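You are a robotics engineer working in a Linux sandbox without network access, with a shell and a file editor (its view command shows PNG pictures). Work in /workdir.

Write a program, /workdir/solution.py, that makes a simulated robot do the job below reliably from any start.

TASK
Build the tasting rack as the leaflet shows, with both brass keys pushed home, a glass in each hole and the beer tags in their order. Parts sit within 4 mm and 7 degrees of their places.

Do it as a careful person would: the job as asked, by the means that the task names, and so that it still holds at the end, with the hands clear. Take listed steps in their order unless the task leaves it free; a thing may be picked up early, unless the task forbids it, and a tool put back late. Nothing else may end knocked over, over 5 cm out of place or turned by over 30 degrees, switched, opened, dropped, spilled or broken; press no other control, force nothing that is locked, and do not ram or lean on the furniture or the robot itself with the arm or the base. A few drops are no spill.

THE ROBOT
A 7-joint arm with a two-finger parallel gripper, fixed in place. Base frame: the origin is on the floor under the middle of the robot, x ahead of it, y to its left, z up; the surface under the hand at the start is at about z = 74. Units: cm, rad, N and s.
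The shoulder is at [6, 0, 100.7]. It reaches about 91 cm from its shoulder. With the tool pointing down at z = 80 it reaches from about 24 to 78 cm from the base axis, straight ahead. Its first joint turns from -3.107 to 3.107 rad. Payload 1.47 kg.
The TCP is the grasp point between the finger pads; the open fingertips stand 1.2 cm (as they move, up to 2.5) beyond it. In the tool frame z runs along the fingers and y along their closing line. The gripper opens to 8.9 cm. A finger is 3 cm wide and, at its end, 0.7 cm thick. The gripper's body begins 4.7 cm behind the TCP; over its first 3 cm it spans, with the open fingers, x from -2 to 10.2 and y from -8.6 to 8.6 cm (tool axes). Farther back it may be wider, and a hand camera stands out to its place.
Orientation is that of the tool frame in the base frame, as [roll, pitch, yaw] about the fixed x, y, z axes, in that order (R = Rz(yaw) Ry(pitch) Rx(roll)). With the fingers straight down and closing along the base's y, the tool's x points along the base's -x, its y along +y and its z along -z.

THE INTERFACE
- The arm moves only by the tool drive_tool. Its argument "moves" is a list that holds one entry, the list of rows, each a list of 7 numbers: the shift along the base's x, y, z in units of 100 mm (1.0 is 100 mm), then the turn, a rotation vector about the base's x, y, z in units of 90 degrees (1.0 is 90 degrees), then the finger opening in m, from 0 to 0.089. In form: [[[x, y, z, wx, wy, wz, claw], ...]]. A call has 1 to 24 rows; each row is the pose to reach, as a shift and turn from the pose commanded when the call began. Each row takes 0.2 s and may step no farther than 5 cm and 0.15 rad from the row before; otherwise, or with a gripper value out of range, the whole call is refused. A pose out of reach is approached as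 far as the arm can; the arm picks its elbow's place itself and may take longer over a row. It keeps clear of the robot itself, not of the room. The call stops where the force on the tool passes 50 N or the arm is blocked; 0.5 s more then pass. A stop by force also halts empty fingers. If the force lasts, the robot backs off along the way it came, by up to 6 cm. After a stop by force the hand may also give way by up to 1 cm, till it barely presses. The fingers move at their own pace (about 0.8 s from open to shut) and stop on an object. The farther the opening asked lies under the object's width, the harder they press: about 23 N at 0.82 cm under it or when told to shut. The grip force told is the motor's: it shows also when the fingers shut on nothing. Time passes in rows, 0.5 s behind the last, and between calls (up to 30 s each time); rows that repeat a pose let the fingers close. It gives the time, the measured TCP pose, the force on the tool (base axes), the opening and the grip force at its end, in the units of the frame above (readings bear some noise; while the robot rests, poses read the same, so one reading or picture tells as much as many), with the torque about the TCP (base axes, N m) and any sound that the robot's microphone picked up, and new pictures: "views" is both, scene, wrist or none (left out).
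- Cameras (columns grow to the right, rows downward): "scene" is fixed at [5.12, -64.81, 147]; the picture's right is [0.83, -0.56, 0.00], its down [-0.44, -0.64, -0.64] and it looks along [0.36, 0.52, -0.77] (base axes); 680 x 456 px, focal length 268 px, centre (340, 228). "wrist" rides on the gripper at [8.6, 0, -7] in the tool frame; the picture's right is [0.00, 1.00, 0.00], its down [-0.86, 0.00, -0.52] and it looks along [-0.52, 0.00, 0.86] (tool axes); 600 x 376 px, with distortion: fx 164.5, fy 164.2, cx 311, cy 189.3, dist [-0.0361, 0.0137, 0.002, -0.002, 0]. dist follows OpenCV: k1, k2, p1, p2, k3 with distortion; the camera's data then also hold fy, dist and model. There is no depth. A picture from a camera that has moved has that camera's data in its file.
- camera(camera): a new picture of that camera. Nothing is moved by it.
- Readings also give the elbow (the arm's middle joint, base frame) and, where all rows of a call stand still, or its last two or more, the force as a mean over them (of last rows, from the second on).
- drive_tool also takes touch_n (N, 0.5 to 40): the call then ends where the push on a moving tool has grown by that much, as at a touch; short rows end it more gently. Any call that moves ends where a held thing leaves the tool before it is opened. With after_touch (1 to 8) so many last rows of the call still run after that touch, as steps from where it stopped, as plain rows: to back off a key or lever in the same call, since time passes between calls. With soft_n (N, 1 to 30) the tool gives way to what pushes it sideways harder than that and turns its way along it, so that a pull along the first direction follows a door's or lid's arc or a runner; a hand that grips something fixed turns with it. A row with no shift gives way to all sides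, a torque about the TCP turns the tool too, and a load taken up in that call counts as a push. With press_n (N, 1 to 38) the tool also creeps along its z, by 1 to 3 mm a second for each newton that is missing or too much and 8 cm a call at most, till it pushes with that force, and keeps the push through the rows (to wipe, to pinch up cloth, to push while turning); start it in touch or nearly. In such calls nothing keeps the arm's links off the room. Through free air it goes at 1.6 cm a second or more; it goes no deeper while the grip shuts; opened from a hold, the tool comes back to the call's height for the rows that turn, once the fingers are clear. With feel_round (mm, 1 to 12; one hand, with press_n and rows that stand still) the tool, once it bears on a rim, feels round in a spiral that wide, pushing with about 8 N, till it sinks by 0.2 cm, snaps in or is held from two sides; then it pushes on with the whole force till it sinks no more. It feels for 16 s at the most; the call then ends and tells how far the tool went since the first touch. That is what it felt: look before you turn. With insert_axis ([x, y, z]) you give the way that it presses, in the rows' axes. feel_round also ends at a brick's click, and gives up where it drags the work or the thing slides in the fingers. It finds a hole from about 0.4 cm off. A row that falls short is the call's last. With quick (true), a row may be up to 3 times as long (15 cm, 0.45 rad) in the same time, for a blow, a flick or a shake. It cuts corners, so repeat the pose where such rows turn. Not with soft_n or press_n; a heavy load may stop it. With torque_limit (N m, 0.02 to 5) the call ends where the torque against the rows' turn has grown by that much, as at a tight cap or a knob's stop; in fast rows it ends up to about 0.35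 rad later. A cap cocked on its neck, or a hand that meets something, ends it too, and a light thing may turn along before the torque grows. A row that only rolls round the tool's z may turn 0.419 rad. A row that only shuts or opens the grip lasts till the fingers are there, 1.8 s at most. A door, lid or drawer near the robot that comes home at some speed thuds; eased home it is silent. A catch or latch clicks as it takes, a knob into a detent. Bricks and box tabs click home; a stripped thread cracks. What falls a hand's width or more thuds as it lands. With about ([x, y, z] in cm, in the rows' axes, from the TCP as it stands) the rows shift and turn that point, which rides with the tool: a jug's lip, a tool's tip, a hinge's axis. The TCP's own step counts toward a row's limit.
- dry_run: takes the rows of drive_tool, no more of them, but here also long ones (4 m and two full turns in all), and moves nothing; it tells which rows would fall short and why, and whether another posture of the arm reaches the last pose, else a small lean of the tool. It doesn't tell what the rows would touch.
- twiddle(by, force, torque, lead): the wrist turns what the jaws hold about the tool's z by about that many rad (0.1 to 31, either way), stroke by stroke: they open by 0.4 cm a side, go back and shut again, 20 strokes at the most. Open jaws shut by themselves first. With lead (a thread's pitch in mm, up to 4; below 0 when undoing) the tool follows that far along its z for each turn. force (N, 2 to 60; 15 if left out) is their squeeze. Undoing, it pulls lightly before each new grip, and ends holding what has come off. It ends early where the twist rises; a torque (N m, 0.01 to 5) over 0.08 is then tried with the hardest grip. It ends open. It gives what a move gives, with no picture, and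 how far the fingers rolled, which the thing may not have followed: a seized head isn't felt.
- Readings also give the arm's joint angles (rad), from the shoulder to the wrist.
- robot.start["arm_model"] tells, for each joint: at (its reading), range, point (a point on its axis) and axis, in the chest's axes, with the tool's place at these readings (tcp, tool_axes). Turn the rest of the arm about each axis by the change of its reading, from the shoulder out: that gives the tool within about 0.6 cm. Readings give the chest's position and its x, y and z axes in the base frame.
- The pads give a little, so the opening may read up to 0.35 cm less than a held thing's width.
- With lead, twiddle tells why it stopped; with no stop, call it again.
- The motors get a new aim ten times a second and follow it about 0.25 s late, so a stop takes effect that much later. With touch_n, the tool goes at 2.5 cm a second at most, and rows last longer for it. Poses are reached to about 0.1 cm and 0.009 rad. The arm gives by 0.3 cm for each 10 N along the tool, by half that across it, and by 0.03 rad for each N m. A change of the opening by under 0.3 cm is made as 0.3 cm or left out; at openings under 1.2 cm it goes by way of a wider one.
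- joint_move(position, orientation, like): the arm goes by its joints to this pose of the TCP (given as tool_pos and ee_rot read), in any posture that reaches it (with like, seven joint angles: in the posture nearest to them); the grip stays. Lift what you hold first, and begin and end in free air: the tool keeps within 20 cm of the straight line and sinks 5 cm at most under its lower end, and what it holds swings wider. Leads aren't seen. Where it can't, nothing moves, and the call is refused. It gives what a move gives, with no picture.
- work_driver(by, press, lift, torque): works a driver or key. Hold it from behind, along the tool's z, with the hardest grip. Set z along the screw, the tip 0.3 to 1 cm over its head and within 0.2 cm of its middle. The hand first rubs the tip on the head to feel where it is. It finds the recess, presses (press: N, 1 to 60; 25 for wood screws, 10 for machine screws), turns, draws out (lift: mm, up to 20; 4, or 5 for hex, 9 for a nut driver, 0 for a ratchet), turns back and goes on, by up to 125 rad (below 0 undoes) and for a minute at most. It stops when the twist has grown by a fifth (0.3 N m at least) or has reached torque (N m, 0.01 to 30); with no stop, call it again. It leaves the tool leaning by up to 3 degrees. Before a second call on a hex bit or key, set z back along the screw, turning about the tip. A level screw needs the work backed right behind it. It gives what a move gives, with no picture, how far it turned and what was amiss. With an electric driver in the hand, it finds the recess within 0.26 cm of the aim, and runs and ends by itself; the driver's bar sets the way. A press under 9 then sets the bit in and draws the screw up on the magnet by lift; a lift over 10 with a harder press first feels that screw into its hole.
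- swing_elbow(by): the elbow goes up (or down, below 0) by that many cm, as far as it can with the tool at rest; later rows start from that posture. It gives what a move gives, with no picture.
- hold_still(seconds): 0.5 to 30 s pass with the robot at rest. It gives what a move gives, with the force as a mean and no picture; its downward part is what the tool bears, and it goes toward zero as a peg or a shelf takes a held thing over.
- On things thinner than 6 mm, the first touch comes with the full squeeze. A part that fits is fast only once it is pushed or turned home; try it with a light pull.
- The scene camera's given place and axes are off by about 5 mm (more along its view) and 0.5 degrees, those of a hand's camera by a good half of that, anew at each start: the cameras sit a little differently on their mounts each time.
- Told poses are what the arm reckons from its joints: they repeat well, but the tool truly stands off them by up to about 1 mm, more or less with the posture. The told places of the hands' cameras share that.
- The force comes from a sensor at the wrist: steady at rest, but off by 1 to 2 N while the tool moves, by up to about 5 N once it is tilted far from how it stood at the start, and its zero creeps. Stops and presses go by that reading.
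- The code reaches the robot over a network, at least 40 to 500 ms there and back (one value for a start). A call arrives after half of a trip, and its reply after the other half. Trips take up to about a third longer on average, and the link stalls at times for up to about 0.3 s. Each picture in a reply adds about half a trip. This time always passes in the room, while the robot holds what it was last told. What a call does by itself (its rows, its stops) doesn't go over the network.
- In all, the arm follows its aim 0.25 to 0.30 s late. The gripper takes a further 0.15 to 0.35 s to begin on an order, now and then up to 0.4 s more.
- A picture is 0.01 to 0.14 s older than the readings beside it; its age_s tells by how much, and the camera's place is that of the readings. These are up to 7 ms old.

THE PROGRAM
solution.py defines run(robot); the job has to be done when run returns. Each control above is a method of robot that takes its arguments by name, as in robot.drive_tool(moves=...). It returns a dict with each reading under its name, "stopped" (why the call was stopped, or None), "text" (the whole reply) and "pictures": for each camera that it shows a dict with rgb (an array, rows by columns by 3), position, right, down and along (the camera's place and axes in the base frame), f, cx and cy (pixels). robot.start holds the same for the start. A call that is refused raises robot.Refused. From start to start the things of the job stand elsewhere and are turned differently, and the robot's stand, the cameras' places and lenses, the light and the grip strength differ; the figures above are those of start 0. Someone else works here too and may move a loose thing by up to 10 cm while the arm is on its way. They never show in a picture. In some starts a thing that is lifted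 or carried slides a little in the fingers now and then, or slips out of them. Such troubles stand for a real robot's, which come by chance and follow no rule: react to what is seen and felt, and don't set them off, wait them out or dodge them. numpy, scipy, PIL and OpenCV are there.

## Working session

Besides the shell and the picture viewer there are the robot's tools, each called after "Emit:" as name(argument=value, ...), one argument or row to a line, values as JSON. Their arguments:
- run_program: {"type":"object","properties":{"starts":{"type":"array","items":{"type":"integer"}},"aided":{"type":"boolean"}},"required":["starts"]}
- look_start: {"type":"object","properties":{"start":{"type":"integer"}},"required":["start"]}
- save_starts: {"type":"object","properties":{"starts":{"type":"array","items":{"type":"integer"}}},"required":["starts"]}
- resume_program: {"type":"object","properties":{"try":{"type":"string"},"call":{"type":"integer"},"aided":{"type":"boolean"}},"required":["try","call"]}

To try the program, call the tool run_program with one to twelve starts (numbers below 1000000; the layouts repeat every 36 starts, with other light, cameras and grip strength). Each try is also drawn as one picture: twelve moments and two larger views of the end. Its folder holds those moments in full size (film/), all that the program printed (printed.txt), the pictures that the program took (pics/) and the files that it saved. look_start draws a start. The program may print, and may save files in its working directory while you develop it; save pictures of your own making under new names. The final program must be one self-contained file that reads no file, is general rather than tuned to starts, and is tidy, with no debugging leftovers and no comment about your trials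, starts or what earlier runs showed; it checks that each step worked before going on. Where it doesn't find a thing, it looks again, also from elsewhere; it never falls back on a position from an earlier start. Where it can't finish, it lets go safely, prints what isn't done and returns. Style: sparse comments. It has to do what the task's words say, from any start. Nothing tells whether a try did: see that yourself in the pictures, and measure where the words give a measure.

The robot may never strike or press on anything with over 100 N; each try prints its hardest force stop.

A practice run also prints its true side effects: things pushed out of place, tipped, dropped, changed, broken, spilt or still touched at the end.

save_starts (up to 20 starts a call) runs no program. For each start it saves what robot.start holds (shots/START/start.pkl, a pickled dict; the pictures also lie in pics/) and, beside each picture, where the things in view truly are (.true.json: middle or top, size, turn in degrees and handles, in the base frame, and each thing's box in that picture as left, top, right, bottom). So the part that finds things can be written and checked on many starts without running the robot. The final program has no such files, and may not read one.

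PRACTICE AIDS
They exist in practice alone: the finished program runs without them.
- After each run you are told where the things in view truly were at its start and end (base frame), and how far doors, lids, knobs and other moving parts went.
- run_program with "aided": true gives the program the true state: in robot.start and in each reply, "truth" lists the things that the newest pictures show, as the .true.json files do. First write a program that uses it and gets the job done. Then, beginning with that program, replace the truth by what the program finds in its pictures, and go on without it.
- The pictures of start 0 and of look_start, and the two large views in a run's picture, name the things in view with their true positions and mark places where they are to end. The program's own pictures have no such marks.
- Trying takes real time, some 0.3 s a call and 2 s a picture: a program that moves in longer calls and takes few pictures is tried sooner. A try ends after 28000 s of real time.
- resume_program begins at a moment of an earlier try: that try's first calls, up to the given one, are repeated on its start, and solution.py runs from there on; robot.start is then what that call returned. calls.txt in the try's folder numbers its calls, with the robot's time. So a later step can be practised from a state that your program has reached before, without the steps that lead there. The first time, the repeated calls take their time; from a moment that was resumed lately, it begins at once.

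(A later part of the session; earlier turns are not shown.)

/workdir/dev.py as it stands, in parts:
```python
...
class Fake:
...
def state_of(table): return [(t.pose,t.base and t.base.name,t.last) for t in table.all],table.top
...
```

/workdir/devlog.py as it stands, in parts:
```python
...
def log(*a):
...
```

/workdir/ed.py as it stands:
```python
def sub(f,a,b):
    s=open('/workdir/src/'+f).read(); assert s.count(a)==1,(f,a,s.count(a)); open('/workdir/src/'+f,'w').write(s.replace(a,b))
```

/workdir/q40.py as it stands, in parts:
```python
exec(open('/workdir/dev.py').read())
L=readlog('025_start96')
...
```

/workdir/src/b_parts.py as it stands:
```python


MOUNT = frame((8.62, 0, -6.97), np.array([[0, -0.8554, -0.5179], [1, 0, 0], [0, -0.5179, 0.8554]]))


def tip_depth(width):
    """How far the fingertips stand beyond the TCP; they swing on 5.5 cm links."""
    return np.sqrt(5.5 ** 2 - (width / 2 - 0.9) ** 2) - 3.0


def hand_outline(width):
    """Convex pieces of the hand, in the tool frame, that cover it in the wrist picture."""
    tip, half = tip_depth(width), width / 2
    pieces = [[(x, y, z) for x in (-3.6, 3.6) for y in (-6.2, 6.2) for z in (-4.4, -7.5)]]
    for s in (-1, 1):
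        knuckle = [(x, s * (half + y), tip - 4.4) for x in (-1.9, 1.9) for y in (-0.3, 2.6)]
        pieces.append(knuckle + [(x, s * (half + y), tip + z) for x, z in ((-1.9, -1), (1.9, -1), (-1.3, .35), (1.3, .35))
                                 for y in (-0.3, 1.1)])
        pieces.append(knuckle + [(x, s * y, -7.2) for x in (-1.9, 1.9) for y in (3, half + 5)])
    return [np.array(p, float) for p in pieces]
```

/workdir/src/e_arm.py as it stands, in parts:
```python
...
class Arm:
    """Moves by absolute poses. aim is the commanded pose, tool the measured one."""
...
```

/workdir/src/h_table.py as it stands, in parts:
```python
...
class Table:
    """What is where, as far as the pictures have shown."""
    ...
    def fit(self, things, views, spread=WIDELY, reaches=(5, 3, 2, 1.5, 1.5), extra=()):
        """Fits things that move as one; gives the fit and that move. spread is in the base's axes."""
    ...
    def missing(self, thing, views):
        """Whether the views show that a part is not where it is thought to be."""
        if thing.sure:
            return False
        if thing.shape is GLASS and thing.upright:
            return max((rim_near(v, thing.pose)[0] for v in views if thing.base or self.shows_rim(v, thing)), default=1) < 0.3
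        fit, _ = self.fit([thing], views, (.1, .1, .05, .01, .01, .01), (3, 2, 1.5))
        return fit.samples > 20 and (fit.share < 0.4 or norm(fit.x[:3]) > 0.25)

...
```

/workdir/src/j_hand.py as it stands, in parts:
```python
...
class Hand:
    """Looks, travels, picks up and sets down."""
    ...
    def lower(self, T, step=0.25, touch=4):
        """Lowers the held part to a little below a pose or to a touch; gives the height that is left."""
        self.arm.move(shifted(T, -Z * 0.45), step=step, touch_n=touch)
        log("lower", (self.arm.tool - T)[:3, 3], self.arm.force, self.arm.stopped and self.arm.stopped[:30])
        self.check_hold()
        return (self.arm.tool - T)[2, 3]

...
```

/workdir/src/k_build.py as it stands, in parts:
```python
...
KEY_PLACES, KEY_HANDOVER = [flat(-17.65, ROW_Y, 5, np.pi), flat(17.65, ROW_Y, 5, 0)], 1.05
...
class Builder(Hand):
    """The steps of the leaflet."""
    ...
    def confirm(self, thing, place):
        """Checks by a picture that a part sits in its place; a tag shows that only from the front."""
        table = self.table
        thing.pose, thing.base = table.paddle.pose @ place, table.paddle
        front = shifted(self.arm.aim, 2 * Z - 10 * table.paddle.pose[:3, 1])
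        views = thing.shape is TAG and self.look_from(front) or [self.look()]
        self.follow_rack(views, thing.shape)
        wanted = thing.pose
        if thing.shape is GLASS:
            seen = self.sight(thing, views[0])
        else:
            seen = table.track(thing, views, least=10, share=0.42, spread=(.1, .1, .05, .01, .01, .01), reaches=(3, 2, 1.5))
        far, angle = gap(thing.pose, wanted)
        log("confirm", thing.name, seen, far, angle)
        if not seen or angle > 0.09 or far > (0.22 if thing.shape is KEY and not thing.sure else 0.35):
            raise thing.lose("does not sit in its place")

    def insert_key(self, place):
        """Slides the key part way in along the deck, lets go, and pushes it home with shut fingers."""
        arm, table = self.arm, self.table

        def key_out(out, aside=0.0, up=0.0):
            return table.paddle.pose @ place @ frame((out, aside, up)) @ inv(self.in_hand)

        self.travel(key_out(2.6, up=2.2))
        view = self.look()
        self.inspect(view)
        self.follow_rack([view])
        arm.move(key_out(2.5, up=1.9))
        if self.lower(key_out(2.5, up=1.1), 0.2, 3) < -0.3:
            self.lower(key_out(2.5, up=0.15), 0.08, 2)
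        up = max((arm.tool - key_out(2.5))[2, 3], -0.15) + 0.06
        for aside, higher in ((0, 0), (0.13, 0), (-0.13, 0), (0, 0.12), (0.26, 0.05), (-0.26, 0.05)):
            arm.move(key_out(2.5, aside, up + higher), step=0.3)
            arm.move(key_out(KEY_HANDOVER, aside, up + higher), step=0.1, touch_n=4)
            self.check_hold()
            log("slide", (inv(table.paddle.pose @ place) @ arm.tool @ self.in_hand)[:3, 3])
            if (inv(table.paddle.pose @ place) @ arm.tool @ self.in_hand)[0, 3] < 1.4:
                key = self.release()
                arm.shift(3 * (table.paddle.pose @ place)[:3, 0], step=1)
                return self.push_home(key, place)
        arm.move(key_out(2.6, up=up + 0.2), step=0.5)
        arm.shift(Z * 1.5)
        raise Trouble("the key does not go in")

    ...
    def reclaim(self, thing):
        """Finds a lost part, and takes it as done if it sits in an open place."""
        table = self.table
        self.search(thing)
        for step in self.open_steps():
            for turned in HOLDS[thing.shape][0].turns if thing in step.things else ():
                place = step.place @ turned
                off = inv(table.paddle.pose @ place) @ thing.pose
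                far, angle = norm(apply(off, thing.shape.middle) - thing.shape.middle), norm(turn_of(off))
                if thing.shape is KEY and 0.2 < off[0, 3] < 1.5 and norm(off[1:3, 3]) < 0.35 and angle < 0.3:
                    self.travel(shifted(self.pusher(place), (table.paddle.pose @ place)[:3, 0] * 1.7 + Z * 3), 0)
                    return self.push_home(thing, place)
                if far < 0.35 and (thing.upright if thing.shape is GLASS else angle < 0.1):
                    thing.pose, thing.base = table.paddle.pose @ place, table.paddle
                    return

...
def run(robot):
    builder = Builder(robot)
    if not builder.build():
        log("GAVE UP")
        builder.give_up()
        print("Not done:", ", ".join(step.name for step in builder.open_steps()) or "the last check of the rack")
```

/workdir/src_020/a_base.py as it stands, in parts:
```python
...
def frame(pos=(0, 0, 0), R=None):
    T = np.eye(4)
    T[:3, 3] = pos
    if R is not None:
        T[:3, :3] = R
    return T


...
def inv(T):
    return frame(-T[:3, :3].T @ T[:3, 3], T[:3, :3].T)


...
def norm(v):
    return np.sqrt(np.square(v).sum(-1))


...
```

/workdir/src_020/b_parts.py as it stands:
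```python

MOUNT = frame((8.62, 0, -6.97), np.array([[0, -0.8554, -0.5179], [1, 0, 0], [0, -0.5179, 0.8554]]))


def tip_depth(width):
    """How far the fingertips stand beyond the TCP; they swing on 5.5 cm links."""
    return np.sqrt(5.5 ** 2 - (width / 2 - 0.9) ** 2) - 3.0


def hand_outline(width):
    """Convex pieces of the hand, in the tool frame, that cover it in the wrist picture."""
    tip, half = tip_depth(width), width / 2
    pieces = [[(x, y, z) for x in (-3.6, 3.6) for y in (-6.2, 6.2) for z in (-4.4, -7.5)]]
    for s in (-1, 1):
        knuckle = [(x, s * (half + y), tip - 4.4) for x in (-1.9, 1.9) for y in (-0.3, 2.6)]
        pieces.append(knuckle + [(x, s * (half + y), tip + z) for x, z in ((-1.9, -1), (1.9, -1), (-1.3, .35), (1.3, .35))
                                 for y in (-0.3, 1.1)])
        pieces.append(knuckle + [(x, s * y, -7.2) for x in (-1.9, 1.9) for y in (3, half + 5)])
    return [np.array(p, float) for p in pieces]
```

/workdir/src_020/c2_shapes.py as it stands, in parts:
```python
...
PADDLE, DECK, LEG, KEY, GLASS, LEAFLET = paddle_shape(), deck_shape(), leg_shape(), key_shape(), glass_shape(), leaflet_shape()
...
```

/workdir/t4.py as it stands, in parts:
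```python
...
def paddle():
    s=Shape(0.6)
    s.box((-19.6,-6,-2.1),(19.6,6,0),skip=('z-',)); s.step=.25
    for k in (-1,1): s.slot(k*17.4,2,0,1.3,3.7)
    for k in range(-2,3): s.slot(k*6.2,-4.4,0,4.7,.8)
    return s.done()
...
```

```bash
cd /workdir && cp -r src src_025 && cat > /tmp/e.py <<'E'
exec(open('/workdir/ed.py').read())
sub('k_build','if self.lower(key_out(2.5, up=1.1), 0.2, 3) < -0.3:','if self.lower(key_out(2.5, up=1.1), 0.2, 3) < -0.3 or not arm.stopped:')
sub('k_build','far > (0.22 if thing.shape is KEY','far > (0.15 if thing.shape is KEY')
sub('k_build','if thing.shape is KEY and 0.2 < off[0, 3] < 1.5','if thing.shape is KEY and 0.08 < off[0, 3] < 1.5')
sub('h_table','norm(fit.x[:3]) > 0.25)','norm(fit.x[:3]) > (0.13 if thing.shape is KEY and thing.base else 0.25))')
E
cat ed.py; python3 /tmp/e.py; diff -r src src_025; cat build.sh; cat x_moved.py; cat devlog.py
```

```text
def sub(f,a,b):
    s=open('/workdir/src/'+f).read(); assert s.count(a)==1,(f,a,s.count(a)); open('/workdir/src/'+f,'w').write(s.replace(a,b))
#!/bin/bash
cd /workdir
SRC="src/a_base.py src/b_parts.py src/c_fit.py src/c2_shapes.py src/d_kin.py src/e_arm.py src/f_find.py src/f2_hull.py src/g_plan.py src/h_table.py src/i_grips.py src/j_hand.py src/k_build.py"
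if [ "$1" = final ]; then cat $SRC | grep -v -E '^\s*log\(' > solution.py
else cat $SRC devlog.py $1 > solution.py; fi
python3 -c "import solution" && wc -l solution.py


_fill, _watch = Builder.fill, Hand.watch_glasses
MOVED = {"done": False, "skip": 0}


def _filling(self, step):
    table = self.table
    if step.name == "key" and not MOVED["done"]:
        MOVED["done"] = True
        key = max(table.keys, key=lambda t: self.arm.joints.distance(t.pos))
        glass = min(table.glasses, key=lambda t: norm(t.pos - key.pos))
        things = Obstacles(table.others(glass))
        spots = [glass.pos + turn(Z * a) @ X * 9.8 for a in degrees(0, 360, 10)]
        spots = [p for p in spots if things.nearest(np.array([p + Z, p + 5 * Z])).min() > 3.2 and norm(table.top - p).min() < 3]
        spot = max(spots, key=lambda p: norm(p - key.pos))
        log("FAKE", key.pos, glass.pos, spot)
        glass.pose = frame(spot)
        MOVED["skip"] = int(abs(self.arm.robot.start["tool_pos"][0]) * 100) % 4 > 0
    return _fill(self, step)


def _watching(self, view):
    if MOVED["skip"]:
        MOVED["skip"] = 0
        return log("SKIPPED")
    return _watch(self, view)


Builder.fill, Hand.watch_glasses = _filling, _watching
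_act = Builder.act
Builder.act = lambda self: len(self.open_steps()) <= 10 and not any(t.pose is None for t in self.table.parts) or _act(self)


class Logged:
    def __init__(self, robot):
        import time
        self.r, self.start, self.Refused, self.log, self.n = robot, robot.start, robot.Refused, [], 0
        self.f = open("log.pkl", "wb")
        self.put("start", {}, robot.start, 0)

    def put(self, name, kw, out, dt):
        import pickle
        pickle.dump((self.n, name, kw, out, dt), self.f)
        self.f.flush()

    def __getattr__(self, name):
        import time
        def call(**kw):
            t = time.time()
            out = getattr(self.r, name)(**kw)
            self.n += 1
            self.put(name, kw, out, time.time() - t)
            return out
        return call


LOG = {}


def log(*a):
    if a[0] == "dump":
        import pickle
        with open("dumps.pkl", "ab") as f:
            return pickle.dump((LOG["robot"].n,) + a[1:], f)
    if "f" not in LOG:
        LOG["f"] = open("notes.txt", "w")
    with np.printoptions(precision=3, suppress=True, linewidth=200):
        print(LOG["robot"].n if "robot" in LOG else 0, *[round(x, 3) if isinstance(x, float) else x for x in a], file=LOG["f"], flush=True)


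_run = run


def run(robot):
    robot = Logged(robot); LOG["robot"] = robot
    _run(robot)


def log_state(table):
    return [(t.pose, t.base and t.base.name, t.last) for t in table.all], table.top


_note = Arm.note


def _noting(self, reply):
    _note(self, reply)
    self.reply, self.force = reply, np.array(reply.get("wrist_force", (0, 0, 0)))


Arm.note = _notingTraceback (most recent call last):
  File "/tmp/e.py", line 2, in <module>
    sub('k_build','if self.lower(key_out(2.5, up=1.1), 0.2, 3) < -0.3:','if self.lower(key_out(2.5, up=1.1), 0.2, 3) < -0.3 or not arm.stopped:')
    ~~~^^^^^^^^^^^^^^^^^^^^^^^^^^^^^^^^^^^^^^^^^^^^^^^^^^^^^^^^^^^^^^^^^^^^^^^^^^^^^^^^^^^^^^^^^^^^^^^^^^^^^^^^^^^^^^^^^^^^^^^^^^^^^^^^^^^^^^^^^^
  File "<string>", line 2, in sub
FileNotFoundError: [Errno 2] No such file or directory: '/workdir/src/k_build'
```

```bash
cd /workdir && sed -i "s/'k_build'/'k_build.py'/; s/'h_table'/'h_table.py'/" /tmp/e.py && python3 /tmp/e.py; diff -r src src_025; cat > x_key.py <<'E'


_missing, _search = Table.missing, Hand.search


def _missing2(self, thing, views):
    if thing.shape is KEY and thing.base and not thing.sure and all(t.base for t in self.glasses):
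        log("FAKE OUT")
        return True
    return _missing(self, thing, views)


def _search2(self, thing):
    _search(self, thing)
    if thing.shape is KEY and all(t.base for t in self.table.glasses):
        off = min((inv(self.table.paddle.pose @ p) @ thing.pose for p in KEY_PLACES), key=lambda T: norm(T[:3, 3]))
        log("FAKE found at", off[:3, 3], thing.sure)
        thing.pose = thing.pose @ frame(X * 0.2)


Table.missing, Hand.search = _missing2, _search2
E
./build.sh x_key.py
```

```text
diff -r src/h_table.py src_025/h_table.py
126c126
<         return fit.samples > 20 and (fit.share < 0.4 or norm(fit.x[:3]) > (0.13 if thing.shape is KEY and thing.base else 0.25))
---
>         return fit.samples > 20 and (fit.share < 0.4 or norm(fit.x[:3]) > 0.25)
diff -r src/k_build.py src_025/k_build.py
159c159
<         if not seen or angle > 0.09 or far > (0.15 if thing.shape is KEY and not thing.sure else 0.35):
---
>         if not seen or angle > 0.09 or far > (0.22 if thing.shape is KEY and not thing.sure else 0.35):
174c174
<         if self.lower(key_out(2.5, up=1.1), 0.2, 3) < -0.3 or not arm.stopped:
---
>         if self.lower(key_out(2.5, up=1.1), 0.2, 3) < -0.3:
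214c214
<                 if thing.shape is KEY and 0.08 < off[0, 3] < 1.5 and norm(off[1:3, 3]) < 0.35 and angle < 0.3:
---
>                 if thing.shape is KEY and 0.2 < off[0, 3] < 1.5 and norm(off[1:3, 3]) < 0.35 and angle < 0.3:
2040 solution.py
```

Emit:
run_program(
  starts=[110,116,123,129,135,141],
  aided=true,
)

```text
start 110: the program ran to its end; ended at 1827 s after 671 calls; force stops 0; side effects: none; picture: runs/026_start110/film.png
truly, at the start (base frame, cm): flight paddle middle [55.0, 24.3, 75.1], turned 140.0 degrees; rack leg middle [27.7, 49.3, 78.9], turned -48.0 degrees; brass key middle [85.9, 12.9, 74.9], turned 15.0 degrees; rack leg middle [35.1, 56.0, 78.9], turned -48.0 degrees; brass key middle [74.4, -7.8, 74.9], turned -100.0 degrees; glass deck middle [32.5, 27.9, 74.6], turned -45.0 degrees; flight glass middle [34.2, 13.7, 78.8], turned 15.0 degrees; pilsner tag middle [39.2, 50.3, 76.6], turned -48.0 degrees; flight glass middle [64.4, -6.8, 78.8], turned 103.0 degrees; wheat tag middle [29.8, 41.8, 76.6], turned -48.0 degrees; flight glass middle [69.6, -15.3, 78.8], turned 140.0 degrees; pale ale tag middle [42.3, 53.1, 76.6], turned -48.0 degrees; flight glass middle [88.1, -0.2, 78.8], turned -17.0 degrees; amber tag middle [32.9, 44.6, 76.6], turned -48.0 degrees; flight glass middle [77.5, 3.1, 78.8], turned 63.0 degrees; stout tag middle [36.1, 47.4, 76.6], turned -48.0 degrees
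truly, at the end (base frame, cm): flight paddle middle [55.0, 24.3, 75.0], turned 140.0 degrees; rack leg middle [43.0, 31.9, 79.4], turned 140.0 degrees; brass key middle [42.8, 32.0, 82.0], turned 140.0 degrees; rack leg middle [69.5, 9.4, 79.4], turned 140.0 degrees; brass key middle [69.7, 9.2, 82.1], turned -40.0 degrees; glass deck middle [56.3, 20.7, 80.5], turned -40.0 degrees; flight glass middle [46.8, 28.7, 80.9], turned -40.0 degrees; pilsner tag middle [69.8, 17.4, 77.0], turned 140.0 degrees; flight glass middle [51.6, 24.5, 80.9], turned 78.0 degrees; wheat tag middle [65.1, 21.5, 77.0], turned 140.0 degrees; flight glass middle [56.3, 20.7, 80.9], turned 136.0 degrees; pale ale tag middle [60.4, 25.6, 77.0], turned 139.0 degrees; flight glass middle [65.8, 12.6, 80.9], turned -41.0 degrees; amber tag middle [55.7, 29.5, 77.0], turned 140.0 degrees; flight glass middle [60.9, 16.7, 80.9], turned 37.0 degrees; stout tag middle [50.9, 33.5, 77.0], turned 140.0 degrees
Trouble: the key is out of place
Trouble: the key is out of place
Trouble: the key has been moved
Giving up: the key was not found
Not done: key

start 116: the program ran to its end; ended at 717 s after 320 calls; force stops 0; side effects: none; picture: runs/026_start116/film.png
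truly, at the start (base frame, cm): flight paddle middle [53.6, -7.2, 75.1], turned -91.0 degrees; rack leg middle [49.1, 32.4, 78.9], turned -75.0 degrees; brass key middle [53.3, -55.9, 74.9], turned 82.0 degrees; rack leg middle [58.8, 35.1, 78.9], turned -75.0 degrees; brass key middle [66.5, -17.8, 74.9], turned 0.0 degrees; glass deck middle [36.0, 9.7, 74.6], turned -84.0 degrees; flight glass middle [40.2, -36.7, 78.8], turned 108.0 degrees; pilsner tag middle [59.9, 28.1, 76.6], turned -75.0 degrees; flight glass middle [33.2, -46.9, 78.8], turned 155.0 degrees; wheat tag middle [47.7, 24.8, 76.6], turned -75.0 degrees; flight glass middle [30.4, -25.7, 78.8], turned -146.0 degrees; pale ale tag middle [63.9, 29.2, 76.6], turned -75.0 degrees; flight glass middle [40.1, -27.7, 78.8], turned 27.0 degrees; amber tag middle [51.8, 25.9, 76.6], turned -75.0 degrees; flight glass middle [58.7, -36.4, 78.8], turned 35.0 degrees; stout tag middle [55.8, 27.0, 76.6], turned -75.0 degrees
truly, at the end (base frame, cm): flight paddle middle [53.6, -7.2, 75.0], turned -91.0 degrees; rack leg middle [55.5, -21.3, 79.4], turned -91.0 degrees; brass key middle [55.4, -21.6, 82.1], turned -91.0 degrees; rack leg middle [56.0, 13.4, 79.4], turned -91.0 degrees; brass key middle [56.0, 13.7, 82.1], turned 89.0 degrees; glass deck middle [55.7, -3.9, 80.5], turned 89.0 degrees; flight glass middle [55.7, -4.1, 80.9], turned 77.0 degrees; pilsner tag middle [49.5, 8.5, 77.0], turned -91.0 degrees; flight glass middle [55.9, 2.3, 80.9], turned -71.0 degrees; wheat tag middle [49.4, 2.4, 77.0], turned -91.0 degrees; flight glass middle [55.7, -16.3, 80.9], turned -177.0 degrees; pale ale tag middle [49.3, -3.8, 77.0], turned -91.0 degrees; flight glass middle [55.6, -10.2, 80.9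], turned -3.0 degrees; amber tag middle [49.2, -10.0, 77.0], turned -91.0 degrees; flight glass middle [55.9, 8.5, 80.9], turned 124.0 degrees; stout tag middle [49.1, -16.2, 77.0], turned -90.0 degrees
Trouble: the key is out of place
Trouble: the key is out of place

start 123: the program ran to its end; ended at 663 s after 327 calls; force stops 0; side effects: none; picture: runs/026_start123/film.png
truly, at the start (base frame, cm): flight paddle middle [53.7, 38.1, 75.1], turned -46.0 degrees; rack leg middle [14.1, 51.0, 78.9], turned -39.0 degrees; brass key middle [81.6, 29.7, 74.9], turned -19.0 degrees; rack leg middle [20.4, 58.7, 78.9], turned -39.0 degrees; brass key middle [63.7, 4.1, 74.9], turned 140.0 degrees; glass deck middle [43.9, 27.0, 74.6], turned -50.0 degrees; flight glass middle [69.7, 8.1, 78.8], turned -154.0 degrees; pilsner tag middle [25.4, 53.7, 76.6], turned -39.0 degrees; flight glass middle [79.1, -2.3, 78.8], turned 15.0 degrees; wheat tag middle [17.4, 43.9, 76.6], turned -39.0 degrees; flight glass middle [42.3, 13.0, 78.8], turned 93.0 degrees; pale ale tag middle [28.0, 56.9, 76.6], turned -39.0 degrees; flight glass middle [76.3, 13.2, 78.8], turned 140.0 degrees; amber tag middle [20.1, 47.2, 76.6], turned -39.0 degrees; flight glass middle [78.5, 35.9, 78.8], turned -52.0 degrees; stout tag middle [22.7, 50.4, 76.6], turned -39.0 degrees
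truly, at the end (base frame, cm): flight paddle middle [53.7, 38.1, 75.0], turned -46.0 degrees; rack leg middle [64.9, 29.5, 79.4], turned -46.0 degrees; brass key middle [65.1, 29.3, 82.0], turned -46.0 degrees; rack leg middle [40.6, 54.3, 79.4], turned -46.0 degrees; brass key middle [40.5, 54.5, 82.1], turned 134.0 degrees; glass deck middle [52.8, 41.9, 80.5], turned 134.0 degrees; flight glass middle [57.1, 37.6, 80.9], turned 176.0 degrees; pilsner tag middle [39.5, 46.3, 77.0], turned -45.0 degrees; flight glass middle [48.5, 46.4, 80.9], turned 135.0 degrees; wheat tag middle [43.8, 41.8, 77.0], turned -45.0 degrees; flight glass middle [61.5, 33.0, 80.9], turned 47.0 degrees; pale ale tag middle [48.2, 37.4, 77.0], turned -46.0 degrees; flight glass middle [52.8, 42.0, 80.9], turned 94.0 degrees; amber tag middle [52.6, 33.0, 77.0], turned -46.0 degrees; flight glass middle [44.1, 50.9, 80.9], turned 7.0 degrees; stout tag middle [56.9, 28.6, 77.0], turned -46.0 degrees
Trouble: the key is out of place
Trouble: the key is out of place

start 129: the program ran to its end; ended at 811 s after 326 calls; force stops 0; side effects: none; picture: runs/026_start129/film.png
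truly, at the start (base frame, cm): flight paddle middle [49.8, 4.3, 75.1], turned -85.0 degrees; rack leg middle [33.4, 44.8, 78.9], turned -105.0 degrees; brass key middle [27.0, -26.1, 74.9], turned 77.0 degrees; rack leg middle [43.0, 42.2, 78.9], turned -105.0 degrees; brass key middle [63.0, -33.9, 74.9], turned 136.0 degrees; glass deck middle [30.2, 5.7, 74.6], turned 83.0 degrees; flight glass middle [69.9, -22.4, 78.8], turned -109.0 degrees; pilsner tag middle [40.5, 35.7, 76.6], turned -105.0 degrees; flight glass middle [39.0, -27.1, 78.8], turned -97.0 degrees; wheat tag middle [28.3, 38.9, 76.6], turned -105.0 degrees; flight glass middle [52.2, -43.4, 78.8], turned 123.0 degrees; pale ale tag middle [44.5, 34.6, 76.6], turned -105.0 degrees; flight glass middle [41.2, -35.4, 78.8], turned -171.0 degrees; amber tag middle [32.4, 37.8, 76.6], turned -105.0 degrees; flight glass middle [52.5, -24.2, 78.8], turned -64.0 degrees; stout tag middle [36.4, 36.8, 76.6], turned -105.0 degrees
truly, at the end (base frame, cm): flight paddle middle [49.8, 4.3, 75.0], turned -85.0 degrees; rack leg middle [53.0, -9.6, 79.4], turned -86.0 degrees; brass key middle [53.0, -9.8, 82.0], turned -86.0 degrees; rack leg middle [50.2, 25.0, 79.4], turned -85.0 degrees; brass key middle [50.2, 25.2, 82.1], turned 94.0 degrees; glass deck middle [51.6, 7.7, 80.5], turned -86.0 degrees; flight glass middle [50.6, 20.1, 80.9], turned -15.0 degrees; pilsner tag middle [44.2, 19.6, 77.0], turned -86.0 degrees; flight glass middle [52.7, -4.6, 80.9], turned -123.0 degrees; wheat tag middle [44.7, 13.5, 77.0], turned -85.0 degrees; flight glass middle [51.0, 14.0, 80.9], turned -115.0 degrees; pale ale tag middle [45.2, 7.2, 77.0], turned -85.0 degrees; flight glass middle [52.2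, 1.5, 80.9], turned 164.0 degrees; amber tag middle [45.7, 1.1, 77.0], turned -86.0 degrees; flight glass middle [51.6, 7.9, 80.9], turned 46.0 degrees; stout tag middle [46.2, -5.2, 77.0], turned -85.0 degrees
Trouble: the key is out of place
Trouble: the key is out of place

start 135: the program ran to its end; ended at 696 s after 310 calls; force stops 0; side effects: none; picture: runs/026_start135/film.png
truly, at the start (base frame, cm): flight paddle middle [45.0, 37.2, 75.1], turned -46.0 degrees; rack leg middle [10.2, 61.5, 78.9], turned -44.0 degrees; brass key middle [74.2, 29.9, 74.9], turned -124.0 degrees; rack leg middle [17.2, 68.7, 78.9], turned -44.0 degrees; brass key middle [53.9, 3.3, 74.9], turned -144.0 degrees; glass deck middle [32.1, 28.1, 74.6], turned 138.0 degrees; flight glass middle [32.3, 14.7, 78.8], turned -163.0 degrees; pilsner tag middle [21.6, 63.2, 76.6], turned -44.0 degrees; flight glass middle [84.7, 4.0, 78.8], turned 142.0 degrees; wheat tag middle [12.8, 54.2, 76.6], turned -44.0 degrees; flight glass middle [62.0, -9.0, 78.8], turned 149.0 degrees; pale ale tag middle [24.5, 66.2, 76.6], turned -44.0 degrees; flight glass middle [68.1, 20.2, 78.8], turned 74.0 degrees; amber tag middle [15.8, 57.2, 76.6], turned -44.0 degrees; flight glass middle [66.0, 0.2, 78.8], turned -75.0 degrees; stout tag middle [18.7, 60.2, 76.6], turned -44.0 degrees
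truly, at the end (base frame, cm): flight paddle middle [45.0, 37.2, 75.0], turned -46.0 degrees; rack leg middle [56.2, 28.4, 79.4], turned -46.0 degrees; brass key middle [56.4, 28.3, 82.0], turned -46.0 degrees; rack leg middle [32.1, 53.5, 79.4], turned -46.0 degrees; brass key middle [31.9, 53.7, 82.0], turned 134.0 degrees; glass deck middle [44.1, 41.0, 80.5], turned -46.0 degrees; flight glass middle [52.7, 32.1, 80.9], turned 135.0 degrees; pilsner tag middle [30.9, 45.4, 77.0], turned -46.0 degrees; flight glass middle [35.5, 50.0, 80.9], turned -115.0 degrees; wheat tag middle [35.2, 41.0, 77.0], turned -46.0 degrees; flight glass middle [48.4, 36.5, 80.9], turned 133.0 degrees; pale ale tag middle [39.5, 36.5, 77.0], turned -46.0 degrees; flight glass middle [39.8, 45.5, 80.9], turned 178.0 degrees; amber tag middle [43.8, 32.1, 77.0], turned -46.0 degrees; flight glass middle [44.1, 41.1, 80.9], turned 44.0 degrees; stout tag middle [48.1, 27.6, 77.0], turned -46.0 degrees
Trouble: the key is out of place
Trouble: the key is out of place

start 141: the program ran to its end; ended at 821 s after 372 calls; force stops 0; side effects: none; picture: runs/026_start141/film.png
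truly, at the start (base frame, cm): flight paddle middle [55.9, -16.1, 75.1], turned -93.0 degrees; rack leg middle [38.6, 22.0, 78.9], turned -91.0 degrees; brass key middle [30.5, -16.1, 74.9], turned 178.0 degrees; rack leg middle [48.6, 21.9, 78.9], turned -91.0 degrees; brass key middle [66.0, -46.3, 74.9], turned -124.0 degrees; glass deck middle [40.3, -22.9, 74.6], turned -97.0 degrees; flight glass middle [39.9, -68.4, 78.8], turned -176.0 degrees; pilsner tag middle [47.7, 14.9, 76.6], turned -91.0 degrees; flight glass middle [32.2, -54.7, 78.8], turned 100.0 degrees; wheat tag middle [35.1, 15.1, 76.6], turned -91.0 degrees; flight glass middle [52.2, -47.6, 78.8], turned 2.0 degrees; pale ale tag middle [51.9, 14.8, 76.6], turned -91.0 degrees; flight glass middle [43.0, -56.7, 78.8], turned -141.0 degrees; amber tag middle [39.3, 15.0, 76.6], turned -91.0 degrees; flight glass middle [72.6, -38.3, 78.8], turned 15.0 degrees; stout tag middle [43.5, 15.0, 76.6], turned -91.0 degrees
truly, at the end (base frame, cm): flight paddle middle [55.9, -16.1, 75.0], turned -93.0 degrees; rack leg middle [57.2, -30.3, 79.4], turned -93.0 degrees; brass key middle [59.0, 4.7, 82.1], turned 87.0 degrees; rack leg middle [59.0, 4.4, 79.4], turned -93.0 degrees; brass key middle [57.1, -30.5, 82.0], turned -93.0 degrees; glass deck middle [58.1, -12.9, 80.5], turned 87.0 degrees; flight glass middle [58.5, -6.7, 80.9], turned 165.0 degrees; pilsner tag middle [52.4, -0.2, 77.0], turned -93.0 degrees; flight glass middle [57.4, -25.3, 80.9], turned 82.0 degrees; wheat tag middle [52.0, -6.4, 77.0], turned -93.0 degrees; flight glass middle [57.7, -19.1, 80.9], turned -31.0 degrees; pale ale tag middle [51.7, -12.5, 77.0], turned -93.0 degrees; flight glass middle [58.0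, -12.9, 80.9], turned -158.0 degrees; amber tag middle [51.4, -18.8, 77.0], turned -93.0 degrees; flight glass middle [58.7, -0.5, 80.9], turned 102.0 degrees; stout tag middle [51.1, -24.9, 77.0], turned -93.0 degrees
Trouble: the key is no longer where it was
Trouble: the key is out of place
Trouble: the key is out of place
```

```bash
cd /workdir && grep -n "FAKE\|TROUBLE\|RECHECK\|OUT\| home \|confirm key\|locate\|first" runs/026_start110/notes.txt | head -50; for s in 116 123 129 135 141; do grep  "FAKE found\| home \|confirm key" runs/026_start$s/notes.txt | tail -6; done
```

```text
91:107 home 0.065 [ 0.7 -0.5  0.3] None
94:110 confirm key True 0.034 0.001
119:146 home -0.078 [0.  0.8 0. ] None
122:149 confirm key True 0.123 0.004
258:306 FAKE OUT
259:306 OUT key
260:306 FAKE OUT
261:306 OUT key
325:319 first 0.848
377:319 locate key 0.848 [70.228  7.923 79.174] [-0.  1.  0.]
378:319 FAKE found at [ 0.343 -0.774 -1.897] False
438:333 first 0.687
490:333 locate key 0.687 [42.791 32.116 82.09 ] [ 0.002 -0.005  1.   ]
552:349 first 0.633
604:349 locate key 0.641 [42.854 32.049 82.107] [-0.077  0.064  0.995]
663:362 first 0.493
715:362 locate key 0.493 [64.774 20.848 77.48 ] [-1. -0. -0.]
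773:374 first 0.136
774:374 locate key 0.136 [42.843 32.127 82.099] [-0.019 -0.     1.   ]
832:386 first 0.161
833:386 locate key 0.161 [42.798 32.116 82.033] [-0.003 -0.009  1.   ]
891:398 first 0.044
892:398 locate key 0.044 [42.8   32.098 82.064] [-0.006 -0.012  1.   ]
949:409 first 0.509
1001:409 locate key 0.509 [42.819 32.064 82.108] [-0.011 -0.022  1.   ]
1061:422 first 0.615
1113:422 locate key 0.661 [68.038  5.305 85.874] [-0.369 -0.009 -0.929]
1173:436 first 0.161
1174:436 locate key 0.161 [42.872 32.132 82.023] [-0.    -0.001  1.   ]
1232:448 first 0.268
1233:448 locate key 0.268 [42.883 32.08  82.025] [ 0.004 -0.005  1.   ]
1292:461 first -0.182
1293:461 locate key -0.182 [-4.512 29.106 74.793] [ 0. -1.  0.]
1354:476 first -0.365
1355:476 locate key -0.365 [42.847 32.067 82.05 ] [ 0.005 -0.     1.   ]
1365:490 RECHECK key [69.609  8.67  79.174]
1417:490 first 0.788
1469:490 locate key 0.788 [69.744  9.258 81.982] [-0. -0.  1.]
1470:490 FAKE found at [ 0.059 -0.038  0.029] False
1472:493 home 0.064 [ 2.  -0.6  0.2] None
1475:496 confirm key True 0.016 0.0
1533:508 first 0.312
1534:508 locate key 0.312 [64.711 22.328 77.991] [-0.  0.  1.]
1592:520 first 0.325
1593:520 locate key 0.325 [65.045 20.866 78.346] [ 1. -0. -0.]
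1651:532 first -0.553
1652:532 locate key -0.553 [69.892  8.083 79.251] [0.001 1.    0.   ]
1709:543 first 0.31
1710:543 locate key 0.31 [65.737 21.112 78.772] [-0.119 -0.308 -0.944]
1767:554 first 0.256
290 FAKE found at [ 0.009 -0.057 -0.069] True
294 home 0.018 [ 0.6  0.  -0.2] None
297 confirm key True 0.037 0.001
308 FAKE found at [-0.114  0.04  -0.068] True
312 home -0.048 [ 0.5 -0.4 -0.3] None
315 confirm key True 0.053 0.001
297 FAKE found at [-0.033 -0.004  0.024] True
301 home 0.006 [ 0.5 -0.8 -0.3] None
304 confirm key True 0.046 0.004
316 FAKE found at [-0.031 -0.028  0.03 ] True
320 home -0.032 [-0.3 -0.7 -0.3] None
323 confirm key True 0.06 0.001
281 FAKE found at [ 0.013  0.005 -0.048] True
284 home 0.073 [ 0.1 -1.   0.4] None
287 confirm key True 0.031 0.002
314 FAKE found at [ 0.098 -0.054 -0.048] True
318 home 0.011 [-0.5  2.   0.4] None
321 confirm key True 0.018 0.001
282 FAKE found at [-0.031  0.005 -0.079] True
285 home 0.108 [ 0.7 -0.5  0.6] None
288 confirm key True 0.027 0.002
299 FAKE found at [-0.05  -0.053 -0.082] True
303 home 0.024 [-0.2  0.3  0.3] None
306 confirm key True 0.027 0.001
327 FAKE found at [-0.032 -0.086  0.054] True
331 home 0.068 [-0.3 -1.4 -0.5] None
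334 confirm key True 0.083 0.002
361 FAKE found at [ 0.019 -0.009  0.053] True
365 home 0.016 [ 0.6 -0.2 -0.7] None
368 confirm key True 0.034 0.002
```

View /workdir/runs/026_start110/film.png

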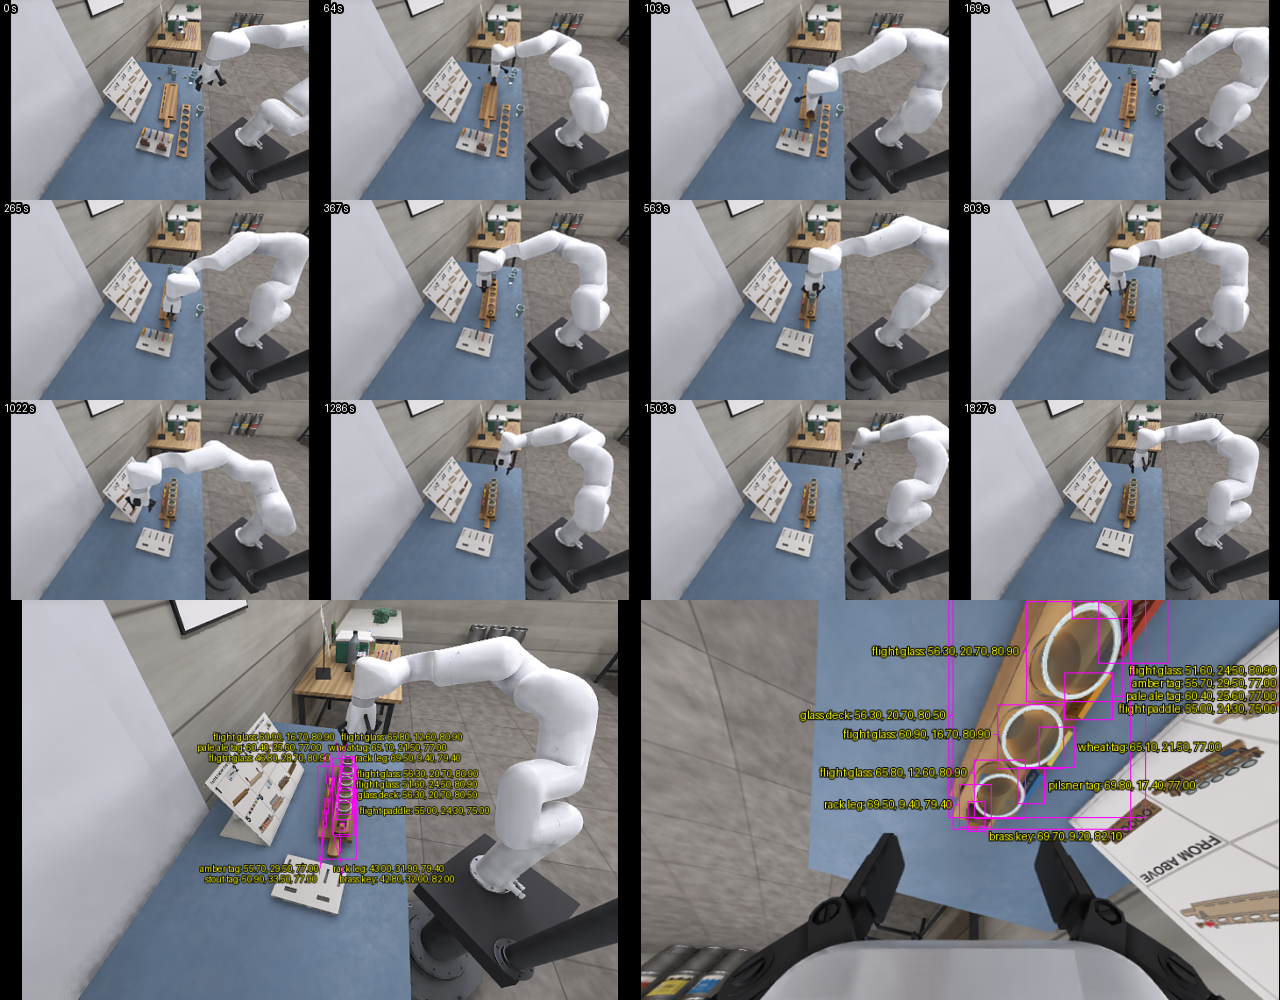

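```bash
cd /workdir && nproc && cat > q41.py <<'E'
exec(open('/workdir/dev.py').read())
run_name=sys.argv[1]
class R(Fake):
    pass
_n=Arm.note
def noting(self,reply):
    _n(self,reply); self.force=0
Arm.note=noting
out=[]
_fr=Builder.follow_rack
def fr(self,views,shape=None):
    _fr(self,views,shape)
    if len(views)==2 and shape is None:
        out.append((state_of(self.table),[(v.told,v.pose) for v in views],self.tint))
        pickle.dump(out,open(f'/workdir/v/rev_{run_name}.pkl','wb'))
Builder.follow_rack=fr
try: run(Fake(run_name,10000))
except (Stop,AssertionError,IndexError) as e: print(run_name,'ended',repr(e)[:80])
print(run_name,len(out))
E
cp -r src src_026; cp src_025/*.py src/; time (ls runs | grep -E "^02[45]_" | OMP_NUM_THREADS=1 xargs -P 4 -n 1 timeout 560 python3 q41.py 2>&1 | grep -v Trouble)
```

```text
2
024_start86 ended AssertionError((21, 'drive_tool', 'camera'))
024_start86 0
024_start85 1
024_start87 1
024_start84 1
024_start88 1
024_start89 1
024_start91 2
024_start90 2
024_start93 1
024_start92 1
024_start94 1
025_start100 1
025_start102 1
024_start95 5
025_start101 2
025_start103 2
025_start104 1
025_start105 1
025_start106 1
025_start107 1
025_start97 1
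025_start98 1
025_start96 5
025_start99 4
real	8m56.779s
user	14m56.354s
sys	0m23.708s
```

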